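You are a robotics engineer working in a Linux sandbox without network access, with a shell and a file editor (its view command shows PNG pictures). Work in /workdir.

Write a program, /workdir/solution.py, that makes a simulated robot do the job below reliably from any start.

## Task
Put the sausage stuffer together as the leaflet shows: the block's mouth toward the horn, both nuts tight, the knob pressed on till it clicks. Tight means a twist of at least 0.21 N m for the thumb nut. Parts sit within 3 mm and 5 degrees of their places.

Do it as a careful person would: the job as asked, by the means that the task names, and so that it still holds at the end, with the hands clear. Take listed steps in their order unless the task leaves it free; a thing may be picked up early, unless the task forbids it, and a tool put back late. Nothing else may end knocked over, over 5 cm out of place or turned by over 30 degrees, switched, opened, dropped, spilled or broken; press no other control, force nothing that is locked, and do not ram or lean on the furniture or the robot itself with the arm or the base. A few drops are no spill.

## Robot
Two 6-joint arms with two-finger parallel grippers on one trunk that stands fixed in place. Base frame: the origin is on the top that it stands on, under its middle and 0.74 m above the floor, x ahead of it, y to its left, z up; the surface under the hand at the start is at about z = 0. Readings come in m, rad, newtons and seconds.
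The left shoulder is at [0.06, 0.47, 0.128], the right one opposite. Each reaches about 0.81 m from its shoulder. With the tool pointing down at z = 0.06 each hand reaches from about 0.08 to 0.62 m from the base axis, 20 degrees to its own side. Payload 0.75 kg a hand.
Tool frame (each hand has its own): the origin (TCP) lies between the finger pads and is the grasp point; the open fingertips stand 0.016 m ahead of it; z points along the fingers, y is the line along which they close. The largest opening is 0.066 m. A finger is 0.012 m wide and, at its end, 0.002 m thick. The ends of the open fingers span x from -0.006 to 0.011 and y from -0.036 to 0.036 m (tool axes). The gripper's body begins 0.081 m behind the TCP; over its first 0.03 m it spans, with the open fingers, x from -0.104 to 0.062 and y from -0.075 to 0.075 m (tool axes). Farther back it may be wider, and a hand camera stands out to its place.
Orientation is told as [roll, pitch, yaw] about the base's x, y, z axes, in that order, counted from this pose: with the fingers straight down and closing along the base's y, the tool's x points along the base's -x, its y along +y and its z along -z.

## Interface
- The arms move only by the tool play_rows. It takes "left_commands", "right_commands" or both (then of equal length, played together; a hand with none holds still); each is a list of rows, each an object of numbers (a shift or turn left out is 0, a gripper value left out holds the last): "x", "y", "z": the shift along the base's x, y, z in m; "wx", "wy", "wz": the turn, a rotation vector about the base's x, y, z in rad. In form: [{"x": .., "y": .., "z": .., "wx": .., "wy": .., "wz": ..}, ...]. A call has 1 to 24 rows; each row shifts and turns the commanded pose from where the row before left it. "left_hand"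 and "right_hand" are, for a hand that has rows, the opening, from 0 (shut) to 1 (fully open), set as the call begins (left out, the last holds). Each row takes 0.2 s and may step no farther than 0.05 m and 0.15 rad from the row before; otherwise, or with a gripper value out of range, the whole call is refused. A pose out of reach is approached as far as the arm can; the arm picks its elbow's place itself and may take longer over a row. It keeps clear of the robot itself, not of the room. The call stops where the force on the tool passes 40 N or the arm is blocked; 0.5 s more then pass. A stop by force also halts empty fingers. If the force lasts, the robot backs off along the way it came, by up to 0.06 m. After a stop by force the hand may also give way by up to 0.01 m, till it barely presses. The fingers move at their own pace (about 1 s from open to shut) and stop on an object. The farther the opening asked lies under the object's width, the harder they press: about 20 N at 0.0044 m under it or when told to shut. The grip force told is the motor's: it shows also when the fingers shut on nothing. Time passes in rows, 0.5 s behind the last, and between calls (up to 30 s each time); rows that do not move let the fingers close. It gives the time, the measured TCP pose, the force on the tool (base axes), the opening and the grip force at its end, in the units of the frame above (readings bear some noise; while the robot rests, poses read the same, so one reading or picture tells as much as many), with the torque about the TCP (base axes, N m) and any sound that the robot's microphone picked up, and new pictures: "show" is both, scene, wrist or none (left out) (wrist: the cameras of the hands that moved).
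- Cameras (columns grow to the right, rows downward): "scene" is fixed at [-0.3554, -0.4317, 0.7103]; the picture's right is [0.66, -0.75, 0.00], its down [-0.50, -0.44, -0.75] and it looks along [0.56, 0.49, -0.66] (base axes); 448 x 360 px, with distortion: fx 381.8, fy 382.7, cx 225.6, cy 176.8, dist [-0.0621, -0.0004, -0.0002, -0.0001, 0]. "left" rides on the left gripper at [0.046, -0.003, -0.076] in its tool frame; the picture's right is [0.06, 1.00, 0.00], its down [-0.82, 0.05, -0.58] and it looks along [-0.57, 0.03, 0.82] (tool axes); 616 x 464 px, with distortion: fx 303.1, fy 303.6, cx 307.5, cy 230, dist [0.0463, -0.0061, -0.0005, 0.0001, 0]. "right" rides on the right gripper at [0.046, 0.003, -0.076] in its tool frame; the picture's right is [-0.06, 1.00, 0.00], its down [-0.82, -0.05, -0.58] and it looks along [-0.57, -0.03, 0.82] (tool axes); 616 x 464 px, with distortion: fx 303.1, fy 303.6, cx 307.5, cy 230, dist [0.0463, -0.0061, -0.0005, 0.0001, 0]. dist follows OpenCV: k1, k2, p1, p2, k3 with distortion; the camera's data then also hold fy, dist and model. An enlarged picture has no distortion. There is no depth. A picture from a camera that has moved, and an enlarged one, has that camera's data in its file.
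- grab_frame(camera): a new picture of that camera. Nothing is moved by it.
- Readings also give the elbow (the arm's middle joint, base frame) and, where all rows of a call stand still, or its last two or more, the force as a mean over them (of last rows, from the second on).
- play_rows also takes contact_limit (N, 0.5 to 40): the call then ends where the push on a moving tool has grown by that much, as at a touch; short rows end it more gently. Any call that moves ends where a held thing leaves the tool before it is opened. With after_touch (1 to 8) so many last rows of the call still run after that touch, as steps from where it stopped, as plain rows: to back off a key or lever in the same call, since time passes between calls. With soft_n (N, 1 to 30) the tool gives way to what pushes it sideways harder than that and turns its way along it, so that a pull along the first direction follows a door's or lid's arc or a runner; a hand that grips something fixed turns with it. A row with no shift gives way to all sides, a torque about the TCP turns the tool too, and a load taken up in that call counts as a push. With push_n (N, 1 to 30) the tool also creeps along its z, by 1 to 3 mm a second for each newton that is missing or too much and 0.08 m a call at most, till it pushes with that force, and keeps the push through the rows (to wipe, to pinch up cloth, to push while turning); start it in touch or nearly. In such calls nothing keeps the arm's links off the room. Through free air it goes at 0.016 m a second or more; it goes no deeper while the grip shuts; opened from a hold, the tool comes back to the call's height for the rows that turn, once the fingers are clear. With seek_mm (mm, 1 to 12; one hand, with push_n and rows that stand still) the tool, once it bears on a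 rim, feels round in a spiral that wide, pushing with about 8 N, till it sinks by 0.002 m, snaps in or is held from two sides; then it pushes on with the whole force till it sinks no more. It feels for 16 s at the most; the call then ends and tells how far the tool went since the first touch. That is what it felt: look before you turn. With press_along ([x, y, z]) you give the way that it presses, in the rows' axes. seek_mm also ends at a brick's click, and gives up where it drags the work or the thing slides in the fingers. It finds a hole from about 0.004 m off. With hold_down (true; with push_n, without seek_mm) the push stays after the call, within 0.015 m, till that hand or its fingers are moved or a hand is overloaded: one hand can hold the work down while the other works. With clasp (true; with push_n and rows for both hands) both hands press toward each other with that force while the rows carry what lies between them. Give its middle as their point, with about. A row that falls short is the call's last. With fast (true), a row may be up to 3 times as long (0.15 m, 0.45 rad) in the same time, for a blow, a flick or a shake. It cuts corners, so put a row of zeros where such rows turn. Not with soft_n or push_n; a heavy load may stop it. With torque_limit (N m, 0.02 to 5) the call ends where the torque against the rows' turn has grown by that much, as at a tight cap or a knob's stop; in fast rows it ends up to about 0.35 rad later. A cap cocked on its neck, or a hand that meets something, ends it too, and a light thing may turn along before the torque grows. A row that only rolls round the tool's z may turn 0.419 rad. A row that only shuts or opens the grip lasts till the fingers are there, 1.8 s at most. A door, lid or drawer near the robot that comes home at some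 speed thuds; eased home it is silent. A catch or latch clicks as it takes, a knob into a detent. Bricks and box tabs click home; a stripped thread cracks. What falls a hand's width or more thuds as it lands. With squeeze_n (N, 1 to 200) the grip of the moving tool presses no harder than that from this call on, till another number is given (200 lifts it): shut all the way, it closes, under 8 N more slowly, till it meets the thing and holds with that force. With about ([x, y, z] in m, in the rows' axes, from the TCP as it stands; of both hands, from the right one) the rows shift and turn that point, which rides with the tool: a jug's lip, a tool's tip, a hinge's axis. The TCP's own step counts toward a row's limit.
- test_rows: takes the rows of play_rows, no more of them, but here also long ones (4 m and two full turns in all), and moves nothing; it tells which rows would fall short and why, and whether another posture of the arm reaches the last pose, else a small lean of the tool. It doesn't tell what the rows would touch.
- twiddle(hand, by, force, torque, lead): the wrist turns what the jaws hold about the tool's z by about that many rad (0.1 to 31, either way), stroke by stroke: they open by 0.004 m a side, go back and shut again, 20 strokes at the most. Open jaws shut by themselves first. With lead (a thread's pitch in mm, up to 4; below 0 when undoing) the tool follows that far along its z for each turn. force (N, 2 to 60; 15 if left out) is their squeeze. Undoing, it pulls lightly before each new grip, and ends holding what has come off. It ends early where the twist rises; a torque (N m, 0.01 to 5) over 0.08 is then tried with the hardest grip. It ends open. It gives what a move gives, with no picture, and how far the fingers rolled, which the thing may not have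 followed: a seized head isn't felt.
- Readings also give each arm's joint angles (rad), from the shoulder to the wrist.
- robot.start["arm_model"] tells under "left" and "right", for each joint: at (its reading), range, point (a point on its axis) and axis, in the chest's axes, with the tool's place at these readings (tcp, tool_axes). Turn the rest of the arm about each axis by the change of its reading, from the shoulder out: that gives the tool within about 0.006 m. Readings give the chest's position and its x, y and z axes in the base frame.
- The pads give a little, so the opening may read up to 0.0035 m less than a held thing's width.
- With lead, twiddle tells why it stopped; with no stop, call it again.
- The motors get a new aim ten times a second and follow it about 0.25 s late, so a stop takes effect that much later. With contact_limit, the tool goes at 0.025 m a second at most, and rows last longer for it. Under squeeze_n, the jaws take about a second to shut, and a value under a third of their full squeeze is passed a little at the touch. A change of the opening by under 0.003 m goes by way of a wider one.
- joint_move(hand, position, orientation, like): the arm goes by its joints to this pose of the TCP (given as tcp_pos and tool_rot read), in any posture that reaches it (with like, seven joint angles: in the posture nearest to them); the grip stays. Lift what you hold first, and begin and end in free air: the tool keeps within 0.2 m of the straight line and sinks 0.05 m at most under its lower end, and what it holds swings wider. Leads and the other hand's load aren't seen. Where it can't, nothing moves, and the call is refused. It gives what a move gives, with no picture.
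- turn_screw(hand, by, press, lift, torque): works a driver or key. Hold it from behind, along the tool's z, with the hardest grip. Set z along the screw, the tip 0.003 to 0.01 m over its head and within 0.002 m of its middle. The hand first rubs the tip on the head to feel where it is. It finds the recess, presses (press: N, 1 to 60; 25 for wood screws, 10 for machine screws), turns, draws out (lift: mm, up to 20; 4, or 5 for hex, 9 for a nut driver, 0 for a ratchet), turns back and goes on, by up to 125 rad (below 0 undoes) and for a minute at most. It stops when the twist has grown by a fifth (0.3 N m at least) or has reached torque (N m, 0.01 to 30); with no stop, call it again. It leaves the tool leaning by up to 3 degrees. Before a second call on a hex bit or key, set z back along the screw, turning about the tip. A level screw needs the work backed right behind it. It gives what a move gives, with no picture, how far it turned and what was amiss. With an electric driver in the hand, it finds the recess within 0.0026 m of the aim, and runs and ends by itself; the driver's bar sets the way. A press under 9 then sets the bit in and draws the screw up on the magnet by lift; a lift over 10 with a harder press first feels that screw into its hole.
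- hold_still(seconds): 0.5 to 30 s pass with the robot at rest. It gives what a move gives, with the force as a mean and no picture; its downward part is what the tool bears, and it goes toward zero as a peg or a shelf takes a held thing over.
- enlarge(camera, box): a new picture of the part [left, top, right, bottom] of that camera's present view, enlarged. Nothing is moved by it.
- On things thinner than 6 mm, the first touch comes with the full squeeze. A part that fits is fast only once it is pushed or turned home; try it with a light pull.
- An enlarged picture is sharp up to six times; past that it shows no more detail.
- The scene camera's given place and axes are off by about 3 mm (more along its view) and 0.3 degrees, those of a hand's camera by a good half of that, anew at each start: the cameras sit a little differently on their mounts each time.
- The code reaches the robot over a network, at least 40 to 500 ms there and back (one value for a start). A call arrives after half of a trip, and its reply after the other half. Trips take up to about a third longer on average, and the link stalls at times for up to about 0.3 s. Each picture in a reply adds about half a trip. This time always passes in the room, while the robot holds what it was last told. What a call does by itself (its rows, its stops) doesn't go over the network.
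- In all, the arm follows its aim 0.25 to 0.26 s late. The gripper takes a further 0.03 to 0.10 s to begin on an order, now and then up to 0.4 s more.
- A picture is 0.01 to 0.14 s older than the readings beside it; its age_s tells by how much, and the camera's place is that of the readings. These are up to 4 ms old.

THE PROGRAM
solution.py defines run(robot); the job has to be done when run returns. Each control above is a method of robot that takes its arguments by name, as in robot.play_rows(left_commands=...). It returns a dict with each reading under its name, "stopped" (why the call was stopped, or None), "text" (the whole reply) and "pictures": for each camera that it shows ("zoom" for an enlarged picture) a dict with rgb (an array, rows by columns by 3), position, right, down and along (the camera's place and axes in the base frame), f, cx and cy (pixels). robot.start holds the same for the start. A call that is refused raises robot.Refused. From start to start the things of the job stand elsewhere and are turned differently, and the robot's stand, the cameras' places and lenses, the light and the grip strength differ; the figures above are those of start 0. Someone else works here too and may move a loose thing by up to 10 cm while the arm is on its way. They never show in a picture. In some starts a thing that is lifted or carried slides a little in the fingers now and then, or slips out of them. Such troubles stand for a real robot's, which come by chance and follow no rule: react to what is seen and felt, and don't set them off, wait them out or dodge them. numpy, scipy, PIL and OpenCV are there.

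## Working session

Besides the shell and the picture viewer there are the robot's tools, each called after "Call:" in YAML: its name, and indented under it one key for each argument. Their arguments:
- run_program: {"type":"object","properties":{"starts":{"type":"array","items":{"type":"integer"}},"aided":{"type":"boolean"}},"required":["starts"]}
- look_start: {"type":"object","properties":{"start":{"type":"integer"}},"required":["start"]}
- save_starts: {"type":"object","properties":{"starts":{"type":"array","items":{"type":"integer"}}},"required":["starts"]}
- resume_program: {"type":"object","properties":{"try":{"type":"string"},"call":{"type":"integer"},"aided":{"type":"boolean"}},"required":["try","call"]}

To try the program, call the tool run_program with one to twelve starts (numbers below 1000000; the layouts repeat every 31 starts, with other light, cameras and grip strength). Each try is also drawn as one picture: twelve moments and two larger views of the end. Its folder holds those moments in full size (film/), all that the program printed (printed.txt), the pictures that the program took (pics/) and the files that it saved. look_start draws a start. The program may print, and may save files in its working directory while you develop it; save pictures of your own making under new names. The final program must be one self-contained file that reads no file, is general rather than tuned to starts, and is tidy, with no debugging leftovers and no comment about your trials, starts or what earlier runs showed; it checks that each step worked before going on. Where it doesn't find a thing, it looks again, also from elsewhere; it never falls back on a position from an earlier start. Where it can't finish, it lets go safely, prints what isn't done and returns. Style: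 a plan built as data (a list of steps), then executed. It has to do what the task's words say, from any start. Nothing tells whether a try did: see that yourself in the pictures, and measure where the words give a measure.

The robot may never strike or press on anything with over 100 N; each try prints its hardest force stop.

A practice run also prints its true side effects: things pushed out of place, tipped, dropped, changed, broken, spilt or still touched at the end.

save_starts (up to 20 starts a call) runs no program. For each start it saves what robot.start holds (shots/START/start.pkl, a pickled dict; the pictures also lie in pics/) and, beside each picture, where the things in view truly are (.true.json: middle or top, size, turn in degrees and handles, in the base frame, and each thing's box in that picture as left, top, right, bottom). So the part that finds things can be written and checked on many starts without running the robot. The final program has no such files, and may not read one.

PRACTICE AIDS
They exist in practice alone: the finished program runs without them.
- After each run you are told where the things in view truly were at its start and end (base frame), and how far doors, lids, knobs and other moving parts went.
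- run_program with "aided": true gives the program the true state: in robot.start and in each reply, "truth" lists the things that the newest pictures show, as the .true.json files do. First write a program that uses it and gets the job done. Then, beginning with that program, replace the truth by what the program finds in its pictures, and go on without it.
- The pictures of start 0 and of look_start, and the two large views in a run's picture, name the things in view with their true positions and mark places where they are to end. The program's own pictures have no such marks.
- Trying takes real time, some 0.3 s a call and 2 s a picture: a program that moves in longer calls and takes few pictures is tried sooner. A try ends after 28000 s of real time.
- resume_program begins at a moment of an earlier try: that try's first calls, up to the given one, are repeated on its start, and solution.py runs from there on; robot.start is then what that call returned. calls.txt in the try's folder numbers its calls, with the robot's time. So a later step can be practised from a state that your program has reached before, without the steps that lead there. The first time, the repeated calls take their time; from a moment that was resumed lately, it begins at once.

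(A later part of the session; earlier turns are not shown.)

```bash
cd /workdir && cat src/j_cell.py src/g_search.py
```

```text
from i_arm import *
# ---------------------------------------------------------------------------------------------
# Looking about
# ---------------------------------------------------------------------------------------------

# Azimuth, slope and roll of a hand's camera, in degrees.
TOP_VIEWS = ((170, 25, -100), (90, 5, -130), (0, 20, -100), (-90, 30, 0), (90, 30, 0), (0, 20, 100))
SIDE_VIEWS = ((0, 40, 0), (110, 35, -60), (-110, 35, 60), (180, 30, -100), (55, 40, 0), (-55, 40, 0))


class Cell:
    """The robot, its arms and cameras, and what it knows of the table."""

    def __init__(self, robot):
        self.robot, self.world = robot, World(robot.start)
        self.arms = {hand: Arm(robot, self.world, hand) for hand in HANDS}
        self.lenses = {camera: Picture(camera, data) for camera, data in robot.start['pictures'].items()}
        self.watching = None

    def shoot(self, camera, point=None, half=65):
        """A new picture; with a point, enlarged to show about half mm above and below it."""
        if point is None:
            data = self.robot.grab_frame(camera=camera)['pictures'][camera]
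        else:
            lens, local = self.lenses[camera], apply(inverse(self.world.camera(camera)), point)
            size = lens.size * np.clip(2 * half * lens.focal[1] / max(local[2], 1) / lens.size[1], 1 / 6, .9)
            corner = np.clip(lens.project(local) - size / 2, 0, lens.size - size)
            box = np.r_[corner, corner + size].astype(int).tolist()
            data = self.robot.enlarge(camera=camera, box=box)['pictures']['zoom']
        picture = Picture(camera, data)
        self.world.admit(picture)
        return picture

    def outward(self, hand, point):
        return bearing(point - self.world.chains[hand].shoulder)

    def view(self, hand, target, distance, azimuth, slope, roll):
        """Aim a hand's camera; the angles are in degrees, with azimuth 0 away from its shoulder."""
        side = self.world.chains[hand].side
        T = Room(self.world, hand, FULLY_OPEN).viewpoint(
            target, distance, self.outward(hand, target) + side * azimuth * DEG, slope * DEG, side * roll * DEG)
        self.watching = None
        self.arms[hand].travel(T, FULLY_OPEN)
        if not self.arms[hand].aim_known:
            self.arms[hand].reset_aim()

    def try_view(self, *view):
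        try:
            self.view(*view)
        except NoRoom:
            return False
        return True

    def park(self, hand, ahead=150):
        self.watching = None
        self.arms[hand].travel(pose(self.world.chains[hand].shoulder * [1, .55, 0] + (ahead, 0, 300)) @ DOWN)

    def locate_base(self):
        """Find the base, and the leaflet as an obstacle, with the scene camera."""
        world = self.world
        for attempt in range(3):
            picture = self.shoot('scene')
            found = {kind: candidates(world, picture, kind, np.eye(4), 260 * X, 260)
                     for kind in ('base', 'leaflet') if kind == 'base' or kind not in world.things}
            if all(poses and poses[0][0] > .53 for poses in found.values()):
                for kind, poses in found.items():
                    world.put(kind, poses[0][1], spread(4, .3, .1, 2), camera='scene')
                return
            world.floor = HIGH
            for hand in HANDS:
                self.park(hand, 200 - 100 * attempt)
        raise Trouble('the base is not to be seen')

    def check_base(self):
        """Make sure of where the base stands, as it may have been pushed."""
        world = self.world
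        for doubt in (0, 4, 2):
            picture = self.shoot('scene', apply(world.pose('base'), 90 * Z), 140)
            before = world.x.copy(), world.P.copy()
            if doubt:
                world.seek([picture], 'base', spread(doubt, .1, .05, doubt / 2), world.pose('base')[:3, 3])
            world.observe([picture])
            fit = picture.fits.get('base', Fit())
            if fit.share > .6 or fit.size < 40:
                return
            world.x, world.P = before
            if doubt == 4:
                self.locate_base()
        raise Trouble('the base is not where it was')

    def calibrate(self, hand):
        """Learn an arm's errors by looking at the base with the wrist turned in several ways."""
        world, good = self.world, 0
        for azimuth, slope, roll in ((0, 25, -100), (0, 20, 0), (0, 25, 100), (30, 35, 50), (-30, 35, -50)):
            self.view(hand, apply(world.pose('base'), 40 * Z), 320, azimuth, slope, roll)
            self.check_base()
            picture = self.shoot(hand)
            before = world.x.copy(), world.P.copy()
            world.orient(picture, hand)
            world.orient(picture, 'base')
            world.observe([picture])
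            if min(share_of([picture], [name]) for name in ('base', hand)) > .55:
                good += 1
            else:
                world.x, world.P = before
            if good == 3:
                return
        raise Trouble(f'the {hand} hand does not see the base')

    def weigh(self, picture, name, T, sigma):
        """How well a thing near the pose T fits a picture, and its best pose. Nothing is learnt."""
        world = self.world
        world.put(name, T, np.zeros(6), camera=picture.camera)
        before = world.x.copy(), world.P.copy()
        world.seek([picture], name, sigma, self.world.middle(name))
        world.align([picture], [[name]])
        result = picture.fits.pop(name, Fit()), world.pose(name)
        world.x, world.P = before
        del world.things[name]
        return result

    def identify(self, hand, name, T, fallen):
        """Check a guess in close pictures, from as many sides as it takes to tell which way round
        the thing lies, and from two at least if it has fallen."""
        world, kind = self.world, kind_of(name)
        shape, sigma = SHAPES[kind], spread(3, 4, 5, 5) if fallen else spread(2, .5, .4, 3)
        middle, half = apply(T, shape.middle), norm(shape.skin - shape.middle).max() + 15
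        guesses = lookalikes(kind, T, fallen)
        evidence, sightings = np.zeros(len(guesses)), 0
        for view in (None, *SIDE_VIEWS):
            if view and not self.try_view(hand, middle, 280, *view):
                continue
            picture = self.shoot(hand, middle, half)
            fits, guesses = map(np.array, zip(*(self.weigh(picture, name, guess, sigma) for guess in guesses)))
            evidence += 2 * (fits[:, 0] - .3) * fits[:, 1]
            share, size = fits[evidence.argmax()]
            shown, rivals = share > .55 and size > 30, evidence > evidence.max() - max(8, .06 * size)
            if not shown and not view:
                return False
            guesses, evidence, sightings = guesses[rivals], evidence[rivals], sightings + shown
            if shown and len(guesses) == 1 and sightings > fallen:
                world.put(name, guesses[0], sigma, camera=hand)
                world.observe([picture])
                return True
        return False

    def guesses(self, picture, name, centre, fallen):
        """Where a thing may be in a picture, away from the known things, the likeliest first."""
        def free(T):
            return all(np.mean(shape.distance(apply(inverse(U) @ T, SHAPES[kind].skin)) < -3 - 7 * fallen) < .03
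                       and shape.distance(apply(inverse(U) @ T, SHAPES[kind].middle[None]))[0] > 2
                       for _, shape, U in self.world.bodies() + [(None, TRUNK, np.eye(4))])

        kind = kind_of(name)
        found = sum((candidates(self.world, picture, kind, rest, centre, 220) for rest in rests(kind, fallen)), [])
        return [T for score, T in sorted(found, key=lambda item: -item[0]) if score > .45 and free(T)][:3]

    def check_loose(self, picture, poor):
        """Count as missing the loose things whose outline is longer and fits worse than a poor fit."""
        self.world.observe([picture])
        for name, thing in list(self.world.things.items()):
            fit = picture.fits.get(name, Fit())
            if name != 'base' and not thing.parent and fit.size > poor.size and fit.share < poor.share:
                self.world.lose(name)

    def scan(self, hand, centre, view, names, fallen):
        """Look down on a part of the table for some missing things."""
        picture = None
        for name in names:
            if picture is None or norm(self.arms[hand].pose[:3, 3] - place) > 5:
                if not self.try_view(hand, np.r_[centre[:2], 30], 300, *view):
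                    return
                picture = self.shoot(hand)
                self.check_loose(picture, Fit(.3, 50))
                place = self.arms[hand].pose[:3, 3]
            if any(self.identify(hand, name, T, fallen) for T in self.guesses(picture, name, centre, fallen)):
                del self.world.missing[name]

    def nearest(self, point):
        return min(HANDS, key=lambda hand: norm(point - self.world.chains[hand].shoulder))

    def side(self, hand):
        """The middle of the table between the base and an arm."""
        return (self.world.pose('base')[:3, 3] + self.world.chains[hand].shoulder) / 2

    def find(self):
        """Look for the missing things, first where they were last, from ever more sides, and
        also elsewhere. The hands keep high until all are found."""
        self.world.floor = HIGH
        for attempt, view in enumerate(2 * TOP_VIEWS):
            for hand in HANDS:
                names = [name for name, place in self.world.missing.items()
                         if self.nearest(place) == hand or attempt >= len(TOP_VIEWS)]
                if names:
                    centre = np.mean([self.world.missing[name] for name in names], axis=0)
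                    centre = centre if attempt < len(TOP_VIEWS) else self.side(hand)
                    self.scan(hand, centre, view, names, attempt >= 2 or bool(self.world.fallen & set(names)))
        if self.world.missing:
            raise Trouble('not to be seen: ' + ', '.join(self.world.missing))
        self.world.floor = BOARD
from f_world import *
# ---------------------------------------------------------------------------------------------
# Finding things whose place is unknown
# ---------------------------------------------------------------------------------------------


class Look(NamedTuple):
    """For a kind of thing: the height of its frame as laid out, its paint, points on top that show
    the paint, and by how many degrees about x it may be tipped where it lies after a fall."""
    height: float
    paint: str
    spots: list
    falls: tuple = (0, 90)


LOOKS = dict(
    base=Look(0, 'red', [(x, y, 16) for x in (-75, -40, 40, 75) for y in (-28, 42)] + [(0, -55, 16), (0, -70, 16)]),
    block=Look(BOARD, 'white', [(x, y, 34) for x in (-18, 0, 18) for y in (-18, 18)]),
    horn=Look(27, 'steel', [(x, y, 7) for x in (-4, 4) for y in (-3, -22, -42, -62, -82)], (4, -90)),
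    barrel=Look(BOARD, 'steel', circle(22, 99)),
    plunger=Look(BOARD, 'white', circle(26, 20), (0, 100)),
    lid=Look(BOARD, 'black', circle(30, 10) + circle(11, 25, 4), (0, 180)),
    sleeve=Look(BOARD, 'black', circle(6.5, 60, 4) + [(0, 0, z) for z in (10, 25, 40)]),
    bar=Look(18, 'red', [(x, y, 12) for x in (-72, -45, -20, 20, 45, 72) for y in (-10, 10)]),
    bush=Look(BOARD, 'brass', circle(11, 22), (0, 90, 180)),
    nut=Look(BOARD, 'black', circle(11, 18)),
    knob=Look(BOARD, 'brown', circle(15, 37) + [(0, 0, 41)], (0, 80, 180)),
    leaflet=Look(0, 'white', [(x, .5 * s, .866 * s) for x in (-203, 203) for s in (20, 150, 280)]
                 + [(x, 3, 5) for x in (-100, 0, 100)]))


def lowest(shape, T):
    return apply(T, shape.skin)[..., 2].min(-1)


def rests(kind, fallen):
    """The poses in which a kind of thing may rest over the origin, but for a turn about z."""
    tipped = [turned(X, angle * DEG) for angle in LOOKS[kind].falls]
    if fallen:
        return [lifted(T, BOARD / 2 - lowest(SHAPES[kind], T)) for T in tipped]
    return [pose(LOOKS[kind].height * Z)]


def flipped(shape, T, turn=np.pi * X):
    return T @ pose(shape.middle, turn) @ pose(-shape.middle)


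def equivalents(kind, T):
    """Some poses that describe the very same thing as T."""
    if kind == 'horn':
        return T @ turned(Y, np.array([0, 20, -20]) * DEG)
    return [T, flipped(SHAPES[kind], T)] if kind == 'sleeve' and T[2, 2] < .9 else [T]


def lookalikes(kind, T, fallen):
    """The poses that give about the same outline as T."""
    if kind == 'block':
        turns = Rotation.create_group('O' if fallen else 'C4').as_rotvec()
    elif kind == 'horn':
        turns = [0 * Z, np.pi * Z]
    else:
        turns = [0 * X, np.pi * X][:1 + (fallen and kind not in ('sleeve', 'bar', 'plunger'))]
    return flipped(SHAPES[kind], T, turns)


def paint_map(picture, paint):
    """How much each pixel looks like a paint, 0 to 1, judged against the wood around it."""
    log = np.log(cv2.GaussianBlur(picture.rgb, (0, 0), 1.2) + 4)
    bright, red, yellow = log[..., 0], log[..., 0] - log[..., 1], log[..., 1] - log[..., 2]
    lit = bright > np.median(bright) - .2
    sure = lit & (yellow > np.percentile(yellow[lit], 60))
    bright, red, yellow = (a - np.median(a[sure]) for a in (bright, red, yellow))
    wood = np.float32((bright > -.5) & (np.abs(red - .7 * yellow) < .17) & (np.abs(red + yellow) < .45))
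    around = functools.partial(cv2.blur, ksize=(91, 91))
    bright, red, yellow = (a - around(a * wood) / (around(wood) + .02) for a in (bright, red, yellow))
    margins = dict(red=[(red - .7 * yellow - .2) / .1],
                   white=[(-red - yellow - .2) / .1, (bright + .35) / .1],
                   steel=[(-red - yellow - .15) / .1],
                   black=[(-bright - .3) / .15, (-red - yellow - .05) / .1],
                   brass=[(yellow - .1) / .1],
                   brown=[(-bright - .05) / .1, (red + .12) / .06, (.5 - red + yellow) / .1])[paint]
    return np.clip(.5 + .5 * np.min(margins, axis=0), 0, 1)


def free_view(world, picture):
    """Which pixels the robot itself does not hide."""
    C, step = world.camera(picture.camera), 4
    col, row = np.meshgrid(*(np.arange(step / 2, size, step) for size in picture.size))
    flat = (np.c_[col.ravel(), row.ravel()] - picture.centre) / picture.focal
    flat /= 1 + picture.bend[0] * dot(flat, flat)[:, None]
    far = apply(C, 1500 * np.c_[flat, np.ones(len(flat))])
    hidden = np.zeros(len(far), bool)
    for _, shape, T in world.screens(picture.camera):
        hidden |= shape.hides(apply(inverse(T), C[:3, 3]), apply(inverse(T), far), -1.5)
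    return cv2.resize(hidden.reshape(col.shape).astype(np.uint8), tuple(picture.size)) == 0


def candidates(world, picture, kind, rest, centre, extent, count=5):
    """The best-matching poses of a kind of thing resting within extent of centre, with scores."""
    shape, (_, paint, spots, _) = SHAPES[kind], LOOKS[kind]
    turning = shape.period if abs(rest[2, 2]) > .99 else 2 * np.pi
    if rest[2, 2] < .9:
        spots = spots + .4 * (shape.skin.mean(0) - spots)
    C = world.camera(picture.camera)
    to_camera, free, painted = inverse(C), free_view(world, picture), paint_map(picture, paint)
    middle = apply(rest, shape.samples[:, :3]).mean(0) * [1, 1, 0]
    rest = pose(-middle) @ rest
    radius = np.linalg.norm(apply(rest, shape.samples[:, :3])[:, :2], axis=1).max()
    pixel_size = np.linalg.norm(C[:3, 3] - [*centre[:2], 40]) / picture.focal[0]

    def at(place):
        return pose((place[0], place[1], 0), place[2] * Z) @ rest

    def lookup(image, pixels):
        col, row = np.moveaxis(np.clip(pixels + .5, 0, picture.size - 1).astype(int), -1, 0)
        return image[row, col] * picture.inside(pixels)

    def share(points, shifts):
        pixels = picture.project(apply(to_camera, points + shifts[:, None]))
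        shown = lookup(free, pixels)
        return (lookup(painted, pixels) * shown).sum(1) / np.maximum(shown.sum(1), .7 * len(points))

    def colour(place, shifts):
        around = np.add(circle(radius + 12, BOARD, 12), [*place[:2], 0])
        return share(apply(at(place), spots), shifts) * (1 - .8 * share(around, shifts) ** 2)

    def scores(place, shifts, blur, samples):
        body = [(kind, shape, at(place))]
        seen = world.outline(picture, body, body, clip=False).thinned(samples)
        pixels = picture.project(apply(to_camera, seen.point + shifts[:, None]))
        shown = lookup(free, pixels)
        edges = (picture.agreement(pixels, seen.normal, seen.tone, blur) * shown).sum(1)
        edges /= np.maximum(shown.sum(1), .7 * shown.shape[1])
        return (.2 + .8 * edges) * (.2 + .8 * colour(place, shifts))

    def grid(step, half):
        x, y = np.meshgrid(*[np.arange(-half, half + 1) * step] * 2)
        return np.c_[x.ravel(), y.ravel(), np.zeros(x.size)]

    def distinct(scored):
        picked = []
        for score, place in sorted(scored, key=lambda item: -item[0]):
            if len(picked) < count and all(norm((place - other)[:2]) > 3 * step
                                           or abs(wrap(place[2] - other[2], turning or 1)) > .6
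                                           for _, other in picked):
                picked.append((score, place))
        return picked

    blur = float(np.clip(round(radius / pixel_size / 12), 2, 8))
    step = 1.3 * blur * pixel_size
    turn_step = 1.5 * step / radius
    tile, found = grid(step, 10), []
    for yaw in np.arange(0, turning or 1e-9, turn_step):
        for corner in grid(21 * step, int(extent / (21 * step) + .5)):
            place = np.r_[centre[:2], yaw] + corner
            shifts = tile[colour(place, tile) > .45]
            if len(shifts):
                score = scores(place, shifts, blur, 60)
                found += [(score[i], place + shifts[i]) for i in np.argsort(-score)[:12]]
    results = []
    for _, place in distinct(found):
        for fine, sharp in ((.5, blur), (.25, max(1., blur / 2)), (.12, max(1., blur / 4))):
            shifts = grid(fine * step, 3)
            turns = np.arange(-2, 3) * fine * turn_step if turning else [0]
            score = np.array([scores(place + turn * Z, shifts, sharp, 150) for turn in turns])
            i, j = np.unravel_index(score.argmax(), score.shape)
            place = place + turns[i] * Z + shifts[j]
        results.append((float(score.max()), place))
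    return [(score, at(place)) for score, place in distinct(results)]
```

```bash
cd /workdir && cat src/f_world.py
```

```text
from c_parts import *
from d_picture import *
from e_chain import *
# ---------------------------------------------------------------------------------------------
# What is known: one Kalman filter over the cameras, the arms' errors and the things' poses
# ---------------------------------------------------------------------------------------------

HANDS = ('left', 'right')
OTHER = dict(left='right', right='left')


def spread(flat, up, tilt, yaw):
    """Standard deviations of a pose, from mm and degrees."""
    return np.array([flat, flat, up, tilt * DEG, tilt * DEG, yaw * DEG])


def small_pose(values):
    return pose(values[..., :3], values[..., 3:])


def narrow(judge, count):
    """Random search, from coarse to fine, for six numbers of about unit size; gives their score too."""
    rng, best = np.random.default_rng(0), np.zeros((1, 6))
    for scale, share, keep in ((1, 1, 60), (.25, .5, 30), (.1, .3, 10), (.04, .15, 5), (.015, .1, 1)):
        draws = best[rng.integers(len(best), size=int(share * count))]
        draws = draws + scale * rng.uniform(.3, 1.4, (len(draws), 1)) * rng.normal(size=draws.shape)
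        draws[:len(best)], draws[-1] = best, 0
        score = judge(draws, scale) - .003 * dot(draws, draws)
        best = draws[np.argsort(-score)[:keep]]
    return best[0], float(score.max())


class Fit(NamedTuple):
    """The share of a thing's outline that lies on edges, and the number of samples along it."""
    share: float = 0.
    size: float = 0.


def share_of(pictures, names, unseen=0.):
    """The mean fit of some things in some pictures; unseen stands in where there is little to see."""
    fits = np.array([Fit(unseen, 3)] + [picture.fits.get(name, Fit()) for picture in pictures for name in names])
    return np.average(fits[:, 0], weights=np.minimum(fits[:, 1], 60))


class Thing:
    def __init__(self, name):
        self.name, self.kind = name, kind_of(name)
        self.shape = SHAPES[self.kind]
        self.parent, self.anchor, self.least_width = None, np.eye(4), 0.


class Outline:
    """The visible edge samples of some bodies in one picture, as parallel arrays."""

    def __init__(self, **columns):
        self.__dict__ = columns

    def __getitem__(self, which):
        return Outline(**{key: column[which] for key, column in vars(self).items()})

    def __len__(self):
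        return len(self.owner)

    def thinned(self, count):
        """At most count samples, evenly spread over the outline's length in the picture."""
        marks = (np.arange(count) + .5) / count * self.weight.sum()
        return self[np.unique(np.searchsorted(np.cumsum(self.weight), marks))] if len(self) else self


class World:
    ARM_ERRORS = dict(offset=[.05, .03, .03, .07, .05, .06], gain=[.005] * 6,
                      sag=[0, .002, .004, .002, .004, 0], foot=spread(5, 4, .5, .5),
                      mount=spread(1.5, 2.8, .17, .17), play=[.0008, .0007, .0008, .0015, .0015, .002])

    def __init__(self, start):
        self.x, self.P, self.slots, self.things = np.zeros(0), np.zeros((0, 0)), {}, {}
        self.reset('scene', np.array([4, 4, 8, .006, .006, .006]))
        self.chains = {hand: Chain(start, hand) for hand in HANDS}
        self.scene = Picture('scene', start['pictures']['scene']).told
        self.mounts, self.q, self.width, self.seen_at = {}, {}, {}, {}
        for hand in HANDS:
            self.mounts[hand] = (inverse(read_pose(start, hand))
                                 @ Picture(hand, start['pictures'][hand]).told)
            for key, sigma in self.ARM_ERRORS.items():
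                self.reset((hand, key), np.array(sigma))
        self.floor, self.missing, self.fallen = HIGH, {}, set()
        self.note(start)

    # The state

    def reset(self, key, sigma):
        if key not in self.slots:
            self.slots[key] = slice(len(self.x), len(self.x) + 6)
            self.x, self.P = np.pad(self.x, (0, 6)), np.pad(self.P, (0, 6))
        self.fade(key, 0, sigma)

    def fade(self, key, kept, sigma):
        slot = self.slots[key]
        self.x[slot] *= kept
        self.P[slot] *= kept
        self.P[:, slot] *= kept
        self.P[slot, slot] += np.diag(np.square(sigma))

    def value(self, *key):
        return self.x[self.slots[key if len(key) > 1 else key[0]]]

    def put(self, name, T, sigma, parent=None, camera=None):
        """Say where a thing is and what it moves with: a hand, a thing or nothing. It stays as
        doubtful as it was, or as the camera that newly saw it on the table, and by sigma more."""
        if name not in self.slots:
            self.reset(name, np.zeros(6))
        thing, slot = self.things.setdefault(name, Thing(name)), self.slots[name]
        here = inverse(twists(pose(T[:3, 3])))
        doubt = np.diag([1, 1, 0, 0, 0, 1]) @ here @ self.camera_sway(camera) if camera else here @ self.sway(name)
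        thing.parent, thing.anchor, self.x[slot] = parent, inverse(self.pose(parent)) @ T, 0
        A = self.freedom(name) @ (doubt - here @ self.sway(parent))
        self.P[slot] = A @ self.P
        self.P[:, slot] = self.P @ A.T
        self.loosen(name, sigma)

    def lose(self, name, fallen=False):
        self.missing[name] = self.middle(name)
        self.fallen |= {name} if fallen else set()
        del self.things[name]

    def freedom(self, name):
        """Takes a shift and a turn from base axes to a thing's own, less the turn that doesn't show."""
        own, spindle = np.kron(np.eye(2), self.pose(name)[:3, :3].T), self.things[name].shape.spindle
        return own if spindle is None else np.diag(np.r_[1, 1, 1, 1 - spindle]) @ own

    def loosen(self, name, sigma, pivot=None):
        """Allow that a thing has shifted, and turned about a pivot, by about sigma in base axes."""
        lever = np.zeros(3) if pivot is None else pivot - self.pose(name)[:3, 3]
        root = self.freedom(name) @ twists(pose(lever)) * sigma
        self.P[self.slots[name], self.slots[name]] += root @ root.T

    def note(self, reading):
        for hand in HANDS:
            self.q[hand] = self.chains[hand].solve(read_pose(reading, hand))
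            self.width[hand] = 1000 * reading[hand + '_grip_width']

    # True poses, and how they vary with the state

    def load(self, hand, q):
        """Rough torque of the arm's weight on each joint, in N m."""
        T, points, axes = self.chains[hand].links(q)
        shoulder, elbow, wrist = (points[..., [i], :] for i in (1, 2, 4))
        masses = ((1, .8, (shoulder + 2 * elbow) / 3), (2, .75, .4 * elbow + .6 * wrist),
                  (5, .8, apply(T, [(-10, 0, -105)])))
        return sum(.00981 * mass * (np.arange(6) <= link) * np.cross(at - points, axes)[..., 2]
                   for link, mass, at in masses)

    def true_angles(self, hand, q):
        return (q + self.value(hand, 'offset') + self.value(hand, 'play')
                + self.value(hand, 'gain') * q + self.value(hand, 'sag') * self.load(hand, q))

    def tool(self, hand, q):
        return (small_pose(self.value(hand, 'foot'))
                @ self.chains[hand].forward(self.true_angles(hand, q)))

    def angles_for(self, hand, T):
        """The readings of the joints that truly bring the tool to T."""
        true = self.chains[hand].solve(inverse(small_pose(self.value(hand, 'foot'))) @ T)
        q = true - self.value(hand, 'offset')
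        for _ in range(2):
            q = q + true - self.true_angles(hand, q)
        return q

    def pose(self, name):
        if name is None:
            return np.eye(4)
        if name in HANDS:
            return self.tool(name, self.q[name])
        thing = self.things[name]
        return self.pose(thing.parent) @ thing.anchor @ small_pose(self.value(name))

    def middle(self, name):
        return apply(self.pose(name), self.things[name].shape.middle)

    def sway(self, name):
        """The base-frame twist of a hand or thing for a change of each state."""
        J = np.zeros((6, len(self.x)))
        if name in HANDS:
            q = self.q[name]
            joints = self.chains[name].twists(self.true_angles(name, q))
            for key, factor in (('offset', 1), ('play', 1), ('gain', q), ('sag', self.load(name, q))):
                J[:, self.slots[name, key]] = joints * factor
            J[:, self.slots[name, 'foot']] = np.eye(6)
        elif name is not None:
            J = self.sway(self.things[name].parent)
            J[:, self.slots[name]] = twists(self.pose(name))
        return J

    def mount(self, hand):
        return self.mounts[hand] @ small_pose(self.value(hand, 'mount'))

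    def camera(self, camera):
        if camera in HANDS:
            return self.pose(camera) @ self.mount(camera)
        return self.scene @ small_pose(self.value('scene'))

    def camera_sway(self, camera):
        J = self.sway(camera if camera in HANDS else None)
        J[:, self.slots[(camera, 'mount') if camera in HANDS else 'scene']] = twists(self.camera(camera))
        return J

    # What a camera should see

    def fingers(self, hand):
        T = self.pose(hand)
        return [(hand, FINGERS[side], T @ pose(side * self.width[hand] / 2 * Y)) for side in (-1, 1)]

    def limbs(self, hand):
        _, points, _ = self.chains[hand].links(self.true_angles(hand, self.q[hand]))
        out = [(hand, PALM, self.pose(hand))]
        for start, end in ((points[1], points[2]), (points[2], points[4])):
            out.append((hand, LIMB, pose(start, swing(Z, end - start))))
        return out

    def bodies(self, names=None):
        return [(name, self.things[name].shape, self.pose(name))
                for name in (self.things if names is None else names)]

    def screens(self, camera):
        """The parts of the robot that may hide things from a camera."""
        out = [(None, TRUNK, np.eye(4))]
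        for hand in HANDS:
            out += self.fingers(hand) + (self.limbs(hand) if hand != camera else [])
        return out

    def outline(self, picture, bodies, screens, clip=True):
        C = self.camera(picture.camera)
        eye, pieces = C[:3, 3], []
        for name, shape, T in bodies:
            index, points, outward, tone = shape.outline(apply(inverse(T), eye))
            pieces.append((np.full(len(index), name, object), apply(T, points), outward @ T[:3, :3].T,
                           shape.samples[index, 3:6] @ T[:3, :3].T, shape.samples[index, 13], tone))
        owner, point, outward, tangent, length, tone = map(np.concatenate, zip(*pieces))
        local = apply(inverse(C), point)
        pixel = picture.project(local)
        along, out = (10 * (picture.project(local + .1 * way @ C[:3, :3]) - pixel)
                      for way in (tangent, outward))
        normal = unit(along[:, ::-1] * [1, -1])
        normal *= np.sign(dot(normal, out))[:, None]
        seen = Outline(owner=owner, point=point, local=local, pixel=pixel, normal=normal, tone=tone,
                       weight=np.minimum(1, np.linalg.norm(along, axis=1) * length / 4))
        if clip:
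            seen = seen[picture.inside(pixel, 5) & (local[:, 2] > 20)]
        for name, shape, T in screens:
            own = seen.owner == name
            slack = np.where(own, 4, -2) if name in (None, *HANDS) else np.where(own, .25, -.6)
            seen = seen[~shape.hides(apply(inverse(T), eye), apply(inverse(T), seen.point), slack)]
        return seen

    def slopes(self, picture, seen):
        """How far each sample moves along its normal in the picture for a change of each state."""
        pull = np.stack([100 * dot(picture.project(seen.local + .01 * axis) - seen.pixel, seen.normal)
                         for axis in np.eye(3)], axis=1) @ self.camera(picture.camera)[:3, :3].T
        lever = np.hstack([pull, np.cross(seen.point, pull)])
        H = -lever @ self.camera_sway(picture.camera)
        for name in set(seen.owner):
            H[seen.owner == name] += lever[seen.owner == name] @ self.sway(name)
        return H

    # Learning from a picture

    def admit(self, picture):
        """Take a hand's joint angles from its picture; its play renews as it travels."""
        hand = picture.camera
        if hand in HANDS:
            q = self.chains[hand].solve(picture.told @ inverse(self.mounts[hand]))
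            kept = .9 * np.exp(-np.linalg.norm(q - self.seen_at.get(hand, q)) / .5)
            self.fade((hand, 'play'), kept, np.sqrt(1 - kept ** 2) * np.array(self.ARM_ERRORS['play']))
            self.q[hand] = self.seen_at[hand] = q

    def correct(self, prior, H, residual, weight):
        """One Gauss-Newton step from the prior state; gives the covariance that goes with it."""
        information = H.T @ (H * weight[:, None])
        after = np.linalg.solve(np.eye(len(prior)) + self.P @ information, self.P)
        self.x = prior + after @ (H.T @ (weight * (residual + H @ (self.x - prior))))
        return (after + after.T) / 2

    def match(self, picture, names, shrink, reach):
        """Pair the outlines with the picture's edges. Gives slopes, offsets and weights for a fit."""
        hand = picture.camera
        empty = hand in HANDS and self.width[hand] > 25 and not self.held(hand)
        bodies = self.bodies(names) + (self.fingers(hand) if empty else [])
        seen = self.outline(picture, bodies, self.screens(hand) + self.bodies()) if bodies else []
        if len(seen) == 0:
            return np.zeros((0, len(self.x))), np.zeros(0), np.zeros(0)
        H = self.slopes(picture, seen)
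        noise = np.hypot(.6, .2 * picture.focal[0] / seen.local[:, 2])
        doubt = np.minimum(3 * np.sqrt(np.abs(dot(H @ self.P, H))), reach * noise)
        span = np.maximum(shrink * doubt, 3 * noise)
        offsets, strengths = picture.edges(seen.pixel, seen.normal, seen.tone, span)
        best = np.argmax(strengths * np.exp(-1.4 * (offsets / span[:, None]) ** 2), axis=1)
        offset, strength = (a[np.arange(len(best)), best] for a in (offsets, strengths))
        trust = seen.weight * strength / (1 + (offset / (.4 * span)) ** 2) ** 2
        hit = seen.weight * np.minimum(1, 2 * strength) * np.exp(-.5 * (offset / (1.3 * noise)) ** 4)
        for name in set(seen.owner):
            own = seen.owner == name
            size = seen.weight[own].sum()
            trust[own] /= 1 + trust[own].sum() / 40
            picture.fits[name] = Fit(hit[own].sum() / size, size)
        return H, offset, trust / (.6 * span) ** 2

    def align(self, pictures, names, reach=14):
        """Fit the state to the things named for each picture; gives the covariance after the fit."""
        prior = self.x.copy()
        for shrink in (1, .75, .5, .3, .15, 0):
            matches = [self.match(picture, some, shrink, reach) for picture, some in zip(pictures, names)]
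            after = self.correct(prior, *map(np.concatenate, zip(*matches)))
        return after

    def observe(self, pictures):
        """Learn from pictures, leaving out the things that they don't show where expected. A hand
        whose whole picture fits poorly is allowed more play."""
        prior = self.x.copy()
        names = [name for name in self.things if name != 'leaflet']
        after = self.align(pictures, [names] * len(pictures))
        for picture in pictures:
            if picture.camera in HANDS and share_of([picture], names, unseen=1) < .45:
                self.x = prior.copy()
                self.fade((picture.camera, 'play'), 1, 4 * np.array(self.ARM_ERRORS['play']))
                after = self.align(pictures, [names] * len(pictures))
        shown = [[name for name in names if name in picture.fits] for picture in pictures]
        good = [[name for name in some if picture.fits[name].share > .35]
                for picture, some in zip(pictures, shown)]
        if good != shown:
            self.x = prior
            after = self.align(pictures, good)
        self.P = after

    def held(self, hand):
        return next((name for name, thing in self.things.items() if thing.parent == hand), None)

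    def relate(self, camera, name, T, sigma):
        """Take it as measured that a thing has the pose T in a camera's frame; gives the covariance."""
        prior = self.x.copy()
        for _ in range(4):
            own = self.pose(name)
            J = inverse(twists(pose(own[:3, 3]))) @ (self.sway(name) - self.camera_sway(camera))
            after = self.correct(prior, J, difference(self.camera(camera) @ T, own), sigma ** -2)
        return after

    def orient(self, picture, name):
        """Find a hand camera's pose from a thing, or from the hand's fingers, when it may be far off."""
        def judge(draws, scale):
            pixels = picture.project(apply(inverse(moved(C, draws @ root.T)), seen.point))
            return picture.agreement(pixels, seen.normal, seen.tone, round(12 * scale ** .55, 1)).mean(1)

        bodies = self.fingers(name) if name in HANDS else self.bodies([name])
        seen = self.outline(picture, bodies, bodies).thinned(160)
        if len(seen):
            C = self.camera(picture.camera)
            J = inverse(twists(pose(C[:3, 3]))) @ (self.camera_sway(picture.camera) - self.sway(name))
            least = spread(.2, .2, .02, .02) if name in HANDS else spread(3, 3, .1, .5)
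            root = np.linalg.cholesky(J @ self.P @ J.T + np.diag(least ** 2))
            found = moved(C, root @ narrow(judge, 12000)[0])
            self.relate(picture.camera, name, inverse(found) @ self.pose(name), spread(.1, .1, .02, .02))

    def seek(self, pictures, name, sigma, pivot):
        """Find a thing that may have shifted, and turned about a pivot, by some sigma; gives a score."""
        def shifted(draws):
            return moved(pose(pivot), draws * sigma) @ pose(-pivot)

        def judge(draws, scale):
            motion, scores = shifted(draws), []
            for picture, seen in views:
                pixels = picture.project(apply(inverse(self.camera(picture.camera)) @ motion, seen.point))
                blur = .4 * sigma[:3].mean() * scale ** .55 * picture.focal[0] / seen.local[:, 2].mean()
                scores.append(picture.agreement(pixels, seen.normal, seen.tone, max(1, round(blur))))
            return np.hstack(scores).mean(1)

        views = [(picture, self.outline(picture, self.bodies([name]), self.screens(picture.camera) + self.bodies()))
                 for picture in pictures]
        views = [(picture, seen.thinned(90)) for picture, seen in views if seen.weight.sum() > 10]
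        best, score = narrow(judge, 4000) if views else (None, 0.)
        if score > .3:
            T, spindle, camera = self.pose(name), self.things[name].shape.spindle, views[0][0].camera
            found = shifted(best) @ T
            if spindle is not None:
                found = moved(T, np.r_[found[:3, 3] - T[:3, 3], swing(T[:3, :3] @ spindle, found[:3, :3] @ spindle)])
            self.loosen(name, 1.5 * sigma, pivot)
            self.P = self.relate(camera, name, inverse(self.camera(camera)) @ found, spread(.5, .7, .7, .7))
            self.loosen(name, np.minimum(sigma, spread(.6, .8, 1, 1)), pivot)
        return score
```

```bash
cd /workdir && cat dev/harness.py dev/x_drop.py dev/rp.py dev/sum.sh dev/lg.sh; sed -n 1,120p src/c_parts.py
```

```text
import pickle, base64, zlib, time, traceback, copy
np.set_printoptions(linewidth=200, suppress=True, formatter={'float': lambda v: '%.1f' % v})
D6 = np.array([1, 1, 1, 1 / DEG, 1 / DEG, 1 / DEG])
LOG = []; QUIET = [False, 0]
class Spy:
    def __init__(s, robot): s.r, s.start, s.Refused, s.n, s.t, s.truth = robot, robot.start, robot.Refused, 0, 0, None
    def __getattr__(s, name):
        def f(**k):
            s.n += 1; r = getattr(s.r, name)(**k); LOG.append((s.n, name, k, {a: b for a, b in r.items() if a not in ('pictures', 'truth')})); s.t = r.get('time', s.t); s.truth = r.get('truth') or s.truth
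            if 'time' in r:
                odd = [l for l in r['text'].split('\n') if not l.startswith(('time', 'left_', 'right_', 'chest', 'stops so', 'left joints allow', 'right joints allow'))]
                if odd or r['stopped']: print('      !', s.n, name, odd, r['stopped'] if str(r['stopped']) not in str(odd) else '')
            return r
        return f
def overlay(w, pic, gamma=.75):
    im = (255 * (pic.rgb[:, :, ::-1] / 255) ** gamma).astype(np.uint8).copy(); h = pic.camera
    seen = w.outline(pic, w.bodies() + w.fingers('left') + w.fingers('right'), w.screens(h) + w.bodies())
    for u in seen.pixel: cv2.circle(im, tuple(np.round(u * 16).astype(int)), 12, (0, 255, 0), -1, cv2.LINE_AA, 4)
    return im
def wrap_method(cls, name, after=None, before=None):
    if not hasattr(cls, name): return
    old = getattr(cls, name)
    def new(self, *a, **k):
        m = before(self, *a, **k) if before else None
        r = old(self, *a, **k)
        if after: after(self, r, m, *a, **k)
        return r
    setattr(cls, name, new)
def pack(p):
    d = {k: v for k, v in vars(p).items() if k not in ('rgb', 'fields', 'slope', 'fits')}; d['png'] = cv2.imencode('.png', p.rgb.astype(np.uint8))[1]; return d
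def instrument(spy):
    def pre(w, pics, *a, **k):
        if not QUIET[0]: pickle.dump((w, [pack(p) for p in pics], a, k, spy.truth), open('look%04d%s.pkl' % (spy.n, 's' if a else ''), 'wb'))
        return {n: w.pose(n) for n in list(w.things) + list(HANDS)}
    def post(w, r, m, pics, *a, **k):
        names = [n for n in w.things if any(n in p.fits for p in pics)]
        main = [n for n in names if w.things[n].parent or n == 'base' or any(p.fits.get(n, Fit(1)).share < .5 and p.fits[n].size > 15 for p in pics) or norm(difference(w.pose(n), m[n])[:3]) > .6]
        print('    look', spy.n, ''.join(p.camera[0] for p in pics), ' '.join('%s %s%s' % (n, ','.join('%d/%d' % (100 * p.fits[n].share, p.fits[n].size) if n in p.fits else '-' for p in pics), difference(w.pose(n), m[n]) * D6 if norm(difference(w.pose(n), m[n]) * D6) > .7 else '') for n in main))
        for p in pics: cv2.imwrite('ov%04d%s.jpg' % (spy.n, p.camera[0]), overlay(w, p))
    wrap_method(World, 'observe', post, pre)
    wrap_method(World, 'seek', lambda w, r, m, pics, name, *a: QUIET[0] or print('    seek', name, round(r, 2), difference(w.pose(name), m[name]) * D6), pre)
    wrap_method(Cell, 'identify', lambda c, r, m, h, name, T, fallen: (r and not fallen) or print('    identify', r, name, (c.world.pose(name) if r else T)[:3, 2:].T.ravel()))
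    def weigh_pre(c, p, name, T, sigma):
        if QUIET[1] != spy.n: pre(c.world, [p], name, T, sigma, 'weigh')
        QUIET[:] = True, spy.n
    wrap_method(Cell, 'weigh', lambda *a: QUIET.__setitem__(0, False), weigh_pre)
    wrap_method(Room, 'route', lambda s, r, m, *a: print('    route', s.hand, len(r[0]), 'gap', r[1].min().round(1), 'to', r[0][-1][:3, 3], 'cpu %.1f' % (time.process_time() - m)), lambda *a: time.process_time())
    wrap_method(Arm, 'nudge', lambda s, r, m, T, rows=1, free=True: print('      nudge' if free else '      push ', spy.n, 'z %.1f' % s.pose[2, 3], 'err', difference(s.pose, T)[:3], 'F', np.array(s.reply[s.hand + '_contact_force']), 'w %.1f' % s.width))
    wrap_method(Arm, 'follow', lambda s, r, m, P, *a: print('      follow', spy.n, 'err', difference(s.pose, P[-1]) * D6, 'w %.1f' % s.width))
    wrap_method(Arm, 'grip', lambda s, r, m, o, **k: print('      grip', spy.n, o, s.width, s.reply[s.hand + '_grip_force']))
    wrap_method(Arm, 'twist', lambda s, r, m, *a: print('    twist', round(r, 2), 'q6 %.2f' % s.q[5], 'w', s.width))
    wrap_method(Job, 'nut_gap', lambda s, r, m, step: print('      gap %.1f' % r, 'in tool', (inverse(s.world.pose(step.hand)) @ s.world.pose(step.name))[:3, 3]))
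    wrap_method(Job, 'lower', lambda s, r, m, *a, **k: print('    lowered, left %.1f' % r))
    wrap_method(Job, 'choose', lambda s, r, m, step: print('    grasp tilt' if r[0].spot is None else '  RELOCATE', '%.0f' % (np.arctan2(r[0].tool[2, 0], -r[0].tool[2, 2]) / DEG), apply(r[0].tool, PAD), 'open', r[0].opening, 'goal', r[0].goal, '' if r[0].spot is None else r[0].spot[:3, 2:].T.ravel(), step.hand, 'tries', len(s.tried), 'cpu %.0f' % (time.process_time() - m)), lambda *a: time.process_time())
def checkpoint(job, spy, i):
    state = {k: v for k, v in vars(job).items() if k not in ('robot', 'arms', 'lenses', 'plan')}
    lenses = {c: {k: v for k, v in vars(p).items() if k not in ('rgb', 'fields', 'slope')} for c, p in job.lenses.items()}
    world = dict(vars(state.pop('world')))
    world['things'] = {n: {k: v for k, v in vars(t).items() if k != 'shape'} for n, t in world['things'].items()}
    world['chains'] = {h: vars(c) for h, c in world['chains'].items()}
    state['grasp'] = None; state['grasps'] = []
    pickle.dump((i, spy.n, state, world, lenses, {h: {k: v for k, v in vars(a).items() if isinstance(v, (np.ndarray, float, int))} for h, a in job.arms.items()}), open('cp%02d.pkl' % i, 'wb'))
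    print('CHECKPOINT', i, 'call', spy.n, 't', spy.t, 'cpu %.0f' % time.process_time())
def blank(cls, d):
    o = cls.__new__(cls); o.__dict__.update(d); return o
def thaw(world):
    w = blank(World, world); w.chains = {h: blank(Chain, c) for h, c in w.chains.items()}
    w.things = {n: blank(Thing, dict(t, shape=SHAPES[t['kind']])) for n, t in w.things.items()}; return w
def freeze(w):
    d = dict(vars(w)); d['things'] = {n: {k: v for k, v in vars(t).items() if k != 'shape'} for n, t in w.things.items()}
    d['chains'] = {h: vars(c) for h, c in w.chains.items()}; return d
World.__reduce__ = lambda w: (dict, (freeze(w),))
def restore(spy, blob):
    i, n, state, world, lenses, aims = pickle.loads(zlib.decompress(base64.b85decode(blob)))
    job = blank(Job, state); job.robot = spy; job.world = thaw(world); spy.n = n
    job.grasp = None; job.plan = PLAN; job.homes = getattr(job, 'homes', None) or HOMES
    job.lenses = {c: blank(Picture, d) for c, d in lenses.items()}
    job.arms = {h: Arm(spy, job.world, h) for h in HANDS}
    for h in HANDS: vars(job.arms[h]).update(dict(dict(aim_known=True), **aims[h]))
    return job, i
def run(robot):
    spy = Spy(robot); instrument(spy); job = None
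    try:
        if RESUME: job, first = restore(spy, RESUME)
        else: job, first = Job(spy, PLAN), -1
        if 'prepare' in globals(): prepare(job)
        for i, step in list(enumerate(PLAN, -1))[first + 1:LAST + 1]:
            if i >= 0: checkpoint(job, spy, i)
            print('STEP', i, step.action, step.name)
            if not job.perform(step): raise Trouble('gave up')
            if step.name in job.world.things: print('  placed', step.name, (inverse(job.world.pose('base')) @ job.world.pose(step.name))[:3, 3])
        if LAST < 15: checkpoint(job, spy, LAST)
        if 'extra' in globals(): extra(job)
    except Exception as e:
        print('FAILED', spy.n, repr(e)); isinstance(e, Trouble) or print(traceback.format_exc()[-900:])
    pickle.dump(LOG, open('log.pkl', 'wb'))
    print('END t', spy.t, 'cpu %.0f' % time.process_time()); print(' ' * 2500)
DROP = dict(block=2, horn=1, barrel=2, plunger=1, lid=0, sleeve=1, bar=1, bush=2, nut=2, knob=2)
def prepare(job):
    rng = np.random.default_rng(int(abs(job.robot.start['left_tcp_pos'][0]) * 1e4) + 7); done = {}; state = {}
    follow, play, perform, approach = Arm.follow, Arm.play, Job.perform, Job.approach
    def new_approach(s, step):
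        if s.world.pose(step.name)[2, 2] < .9: done[step.name] = 9
        return approach(s, step)
    def new_follow(s, poses, strides, opening=None):
        name = s.world.held(s.hand)
        if name and len(poses) > 9 and done.get(name, 0) < DROP[kind_of(name)]: done[name] = done.get(name, 0) + 1; state['cut'] = True
        return follow(s, poses, strides, opening)
    def new_play(s, aims, *a, **k):
        if state.pop('cut', 0):
            n = 1 + int(len(aims) * rng.uniform(.1, .45)); play(s, aims[:n]); name = s.world.held(s.hand)
            print('DROP', name, s.robot.n, '%d/%d' % (n, len(aims)), s.world.pose(name)[:3, 3])
            play(s, aims[n:n + 2], 66); s.grip(0); s.world.lose(name, True); raise Trouble('dropped but caught')
        return play(s, aims, *a, **k)
    def new_perform(s, step):
        if step.action == 'tighten' and (step.name in state or NOTIGHT): return True
        if perform(s, step): return True
        print('GAVE UP', step.name); state[step.name] = 1; s.world.missing.clear()
        return kind_of(step.name) in ('horn', 'bush', 'nut', 'lid', 'sleeve')
    Arm.follow, Arm.play, Job.perform, Job.approach = new_follow, new_play, new_perform, new_approach
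NOTIGHT = True
import sys,os; sys.path[:0]=['/workdir/src','/workdir/dev']
os.environ['OMP_NUM_THREADS']=os.environ['OPENBLAS_NUM_THREADS']='1'
import glob,pickle,json,time,copy
exec('from %s import *'%os.path.basename(sorted(glob.glob('/workdir/src/*.py'))[-1])[:-3])
from truth import truth_things
np.set_printoptions(linewidth=200,suppress=True,formatter={'float':lambda v:'%.1f'%v})
D6=np.array([1,1,1,1/DEG,1/DEG,1/DEG])
def blank(cls,d):
    o=cls.__new__(cls); o.__dict__.update(d); return o
def thaw(world):
    w=blank(World,dict(world)); w.chains={h:blank(Chain,c) for h,c in w.chains.items()}
    w.things={n:blank(Thing,dict(t,shape=SHAPES[t['kind']])) for n,t in w.things.items()}; return w
def unpack(d):
    p=blank(Picture,d); p.rgb=cv2.imdecode(p.png,1).astype(np.float32); p.fields={}; p.fits={}; return p
def rundir(run): return sorted(glob.glob(f'/workdir/runs/{run}*'))[0]
def load(run,n):
    f=n if isinstance(n,str) and '/' in n else rundir(run)+'/look%s.pkl'%(n if isinstance(n,str) else '%04d'%n)
    w,pics,a,k,tr=pickle.load(open(f,'rb')); return thaw(w),[unpack(p) for p in pics],a,tr
def start_truth(s): return truth_things(json.load(open(f'/workdir/shots/{s}/pics/000_scene.true.json'))['things'])
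def overlay(w,pic,gamma=.75,z=1):
    im=(255*(pic.rgb[:,:,::-1]/255)**gamma).astype(np.uint8).copy(); h=pic.camera
    im=cv2.resize(im,None,fx=z,fy=z,interpolation=cv2.INTER_CUBIC)
    seen=w.outline(pic,w.bodies()+w.fingers('left')+w.fingers('right'),w.screens(h)+w.bodies())
    for u in seen.pixel: cv2.circle(im,tuple(np.round(((u+.5)*z-.5)*16).astype(int)),10,(0,255,0),-1,cv2.LINE_AA,4)
    return im
def show(ims,cols=2,width=616):
    ims=[cv2.resize(i,(width,int(width*.753))) for i in ims]
    while len(ims)%cols: ims.append(0*ims[0])
    cv2.imwrite('/workdir/pics/m.png',np.vstack([np.hstack(ims[i:i+cols]) for i in range(0,len(ims),cols)]))
def fits(pics): return ' '.join('%s %s'%(n,','.join('%d/%d'%(100*p.fits[n].share,p.fits[n].size) if n in p.fits else '-' for p in pics)) for n in dict.fromkeys(n for p in pics for n in p.fits))
def homes_of(run):
    w=thaw(pickle.load(open(rundir(run)+'/cp00.pkl','rb'))[3]); return [T[:3,3] for n,_,T in w.bodies() if LOOKS[kind_of(n)].height==BOARD]
for d in /workdir/runs/$1_*; do echo "== $(basename $d) $(grep -c placed $d/printed.txt) steps; $(grep '  twist' $d/printed.txt | awk '{printf "%s ", $2}') $(grep ^END $d/printed.txt)"; grep -v -E "^ +(look|seek|route|follow|nudge|push|grip|lowered|grasp|gap|wide|twist)|^ *$|^CHECK|^STEP|^END|placed|identify False|torque grew|heard: snap" $d/printed.txt | cut -c1-${2:-150} | head -${3:-14}; done
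# lg.sh run_start from to [width]
awk -v a=$2 -v b=$3 '{ if (match($0,/(look|nudge|push|follow|grip|!) +[0-9]+/)) { s=substr($0,RSTART,RLENGTH); sub(/[^0-9]*/,"",s); n=s+0 } if (n>=a && n<=b) print }' /workdir/runs/$1/printed.txt | grep -v "^ *$" | sed -E 's/^ +//; s/ cpu [0-9.]+//' | cut -c1-${4:-170}
from b_shape import *
# ---------------------------------------------------------------------------------------------
# The kit and the robot. The base's frame lies under its pocket, x along the posts, horn to -y
# ---------------------------------------------------------------------------------------------

BOARD = 10.
POST = 64.
POST_TOP = 197.8
HIGH = POST_TOP + 10
ROD_TOP = 175.
AXIS = (0, 0)


def base_shape():
    shape = Shape(2 * np.pi)
    fillet = 3.5
    corners = [(73, 43, 12, 0, 1), (-73, 43, 12, 1, 2), (-73, -28, 12, 2, 3), (-32, -46, -6, 1, 0),
               (-16, -82, 10, 2, 3), (16, -82, 10, 3, 4), (32, -46, -6, 2, 1), (73, -28, 12, 3, 4)]
    for z, up in ((16 - fillet, 1), (fillet + .6, -1)):
        for (x, y, radius, begin, end), following in zip(corners, corners[1:] + corners[:1]):
            arc = np.array([begin, end]) * np.pi / 2
            shape.ring((x, y), abs(radius - fillet), z, (0, up), (np.sign(radius), 0), RED, arc,
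                       rounding=fillet)
            out = np.sign(radius) * np.array([np.cos(arc[1]), np.sin(arc[1]), 0])
            shape.line([x, y, z] + (radius - fillet) * out,
                       [*following[:2], z] + (following[2] - fillet) * out, up * Z, out, RED,
                       rounding=fillet)
    shape.bodies += [box((-81, 81), (-36, 51), (0, 15)), box((-23, 23), (-89, 0), (0, 15))]
    for side in (-1, 1):
        at = (side * POST, 0)
        shape.flanks(at, (9, 35), (9, 109), ANY)
        shape.ring(at, 9, 109, (0, 1), (1, 0), ANY, crease=True)
        shape.bodies.append(Cylinder(at, 9, 16, 109))
        shape.pin(4, 109, POST_TOP, 1.3, at)
        for front, back, half in ((-37, -29, 18), (-86, -78, 16.5)):
            x = side * half
            shape.line((x, front, 16), (x, front, 43), -Y, side * X, ANY)
            shape.line((x, back, 16), (x, back, 43), Y, side * X, ANY)
            shape.line((x, front, 43), (x, back, 43), Z, side * X, ANY, crease=True)
            shape.bodies.append(box((x, x - 7 * side), (front, back), (16, 43)))
    return shape


def block_shape():
    shape = Shape(2 * np.pi)
    shape.brick((-23, 23), (-23, 23), (0, 33.7), WHITE, rounding=2)
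    shape.bodies = [box((-22.2, 22.2), (-22.2, 22.2), (1, 33)), Cylinder(AXIS, 12, 33, 41)]
    shape.hole(8.9, 41.8)
    mouth = Shape()
    mouth.ring(AXIS, 9.4, 0, (0, 1), (-.01, 1), LIGHT, crease=True)
    shape.include(mouth, pose((0, -23, 18), X * np.pi / 2))
    return shape


def horn_shape():
    """The frame lies in the middle of the flange's face; the tube points to -y."""
    upright = Shape()
    upright.drum(13.4, 0, 4.1, ANY, crease=True)
    profile = [(9.5, 4.1), (9.5, 20), (8, 45), (8, 85)]
    for start, end in zip(profile, profile[1:]):
        upright.flanks(AXIS, start, end, ANY)
    upright.ring(AXIS, 8, 85, (0, 1), (1, 0), ANY, crease=True)
    shape = Shape(2 * np.pi)
    shape.spindle = Y
    shape.include(upright, turned(X, np.pi / 2))
    for piece in ([(13.4, 0), (13.4, 4.1)], profile[:3], profile[2:]):
        shape.bodies.append(Hull([(radius * np.cos(angle), -y, radius * np.sin(angle))
                                  for radius, y in piece for angle in np.arange(12) * 30 * DEG]))
    return shape


def barrel_shape():
    shape = Shape()
    shape.drum(38.15, .5, 99.4, ANY, bore=35.6, crease=True)
    shape.hole(35.1, 98.6, ANY)
    shape.hole(14.95, 3.5, ANY)
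    shape.hole(14.95, .5, ANY, up=-1)
    shape.bodies.append(Cylinder(AXIS, 37, .5, 3.5, bore=15))
    return shape


def plunger_shape():
    shape = Shape()
    shape.drum(34.25, 1, 19.8, WHITE)
    for z, way in ((7.4, .01), (12.3, -.01)):
        shape.ring(AXIS, 34.25, z, (1, 0), (1, way), ANY, crease=True)
    shape.pin(6, 19.8, ROD_TOP, 1.8)
    return shape


def lid_shape():
    shape = Shape()
    shape.drum(38.3, 5.8, 9.5, DARK, bore=6.5)
    shape.drum(15.6, 9.5, 25.4, ANY, bore=6.5, foot=False, crease=True)
    shape.drum(34, .5, 5.8, ANY, bore=6.5)
    shape.hole(6.85, 25.4)
    shape.hole(6.85, .5, up=-1)
    return shape


def sleeve_shape():
    shape = Shape()
    shape.drum(8.85, .3, 60.5, DARK)
    shape.hole(4.55, 60.5)
    shape.hole(4.55, .3, up=-1)
    return shape


def bar_shape():
    shape = Shape(np.pi)
    shape.brick((-79.8, 79.8), (-16.8, 16.8), (.3, 11.9), RED)
    for x, radius in ((-POST, 4.9), (0, 10.65), (POST, 4.9)):
        shape.hole(radius, 11.9, ANY, (x, 0))
    return shape


def bush_shape():
    shape = Shape()
    shape.drum(14.9, 11, 21.9, ANY, crease=True)
    shape.drum(9.9, .5, 11, ANY, crease=True)
```

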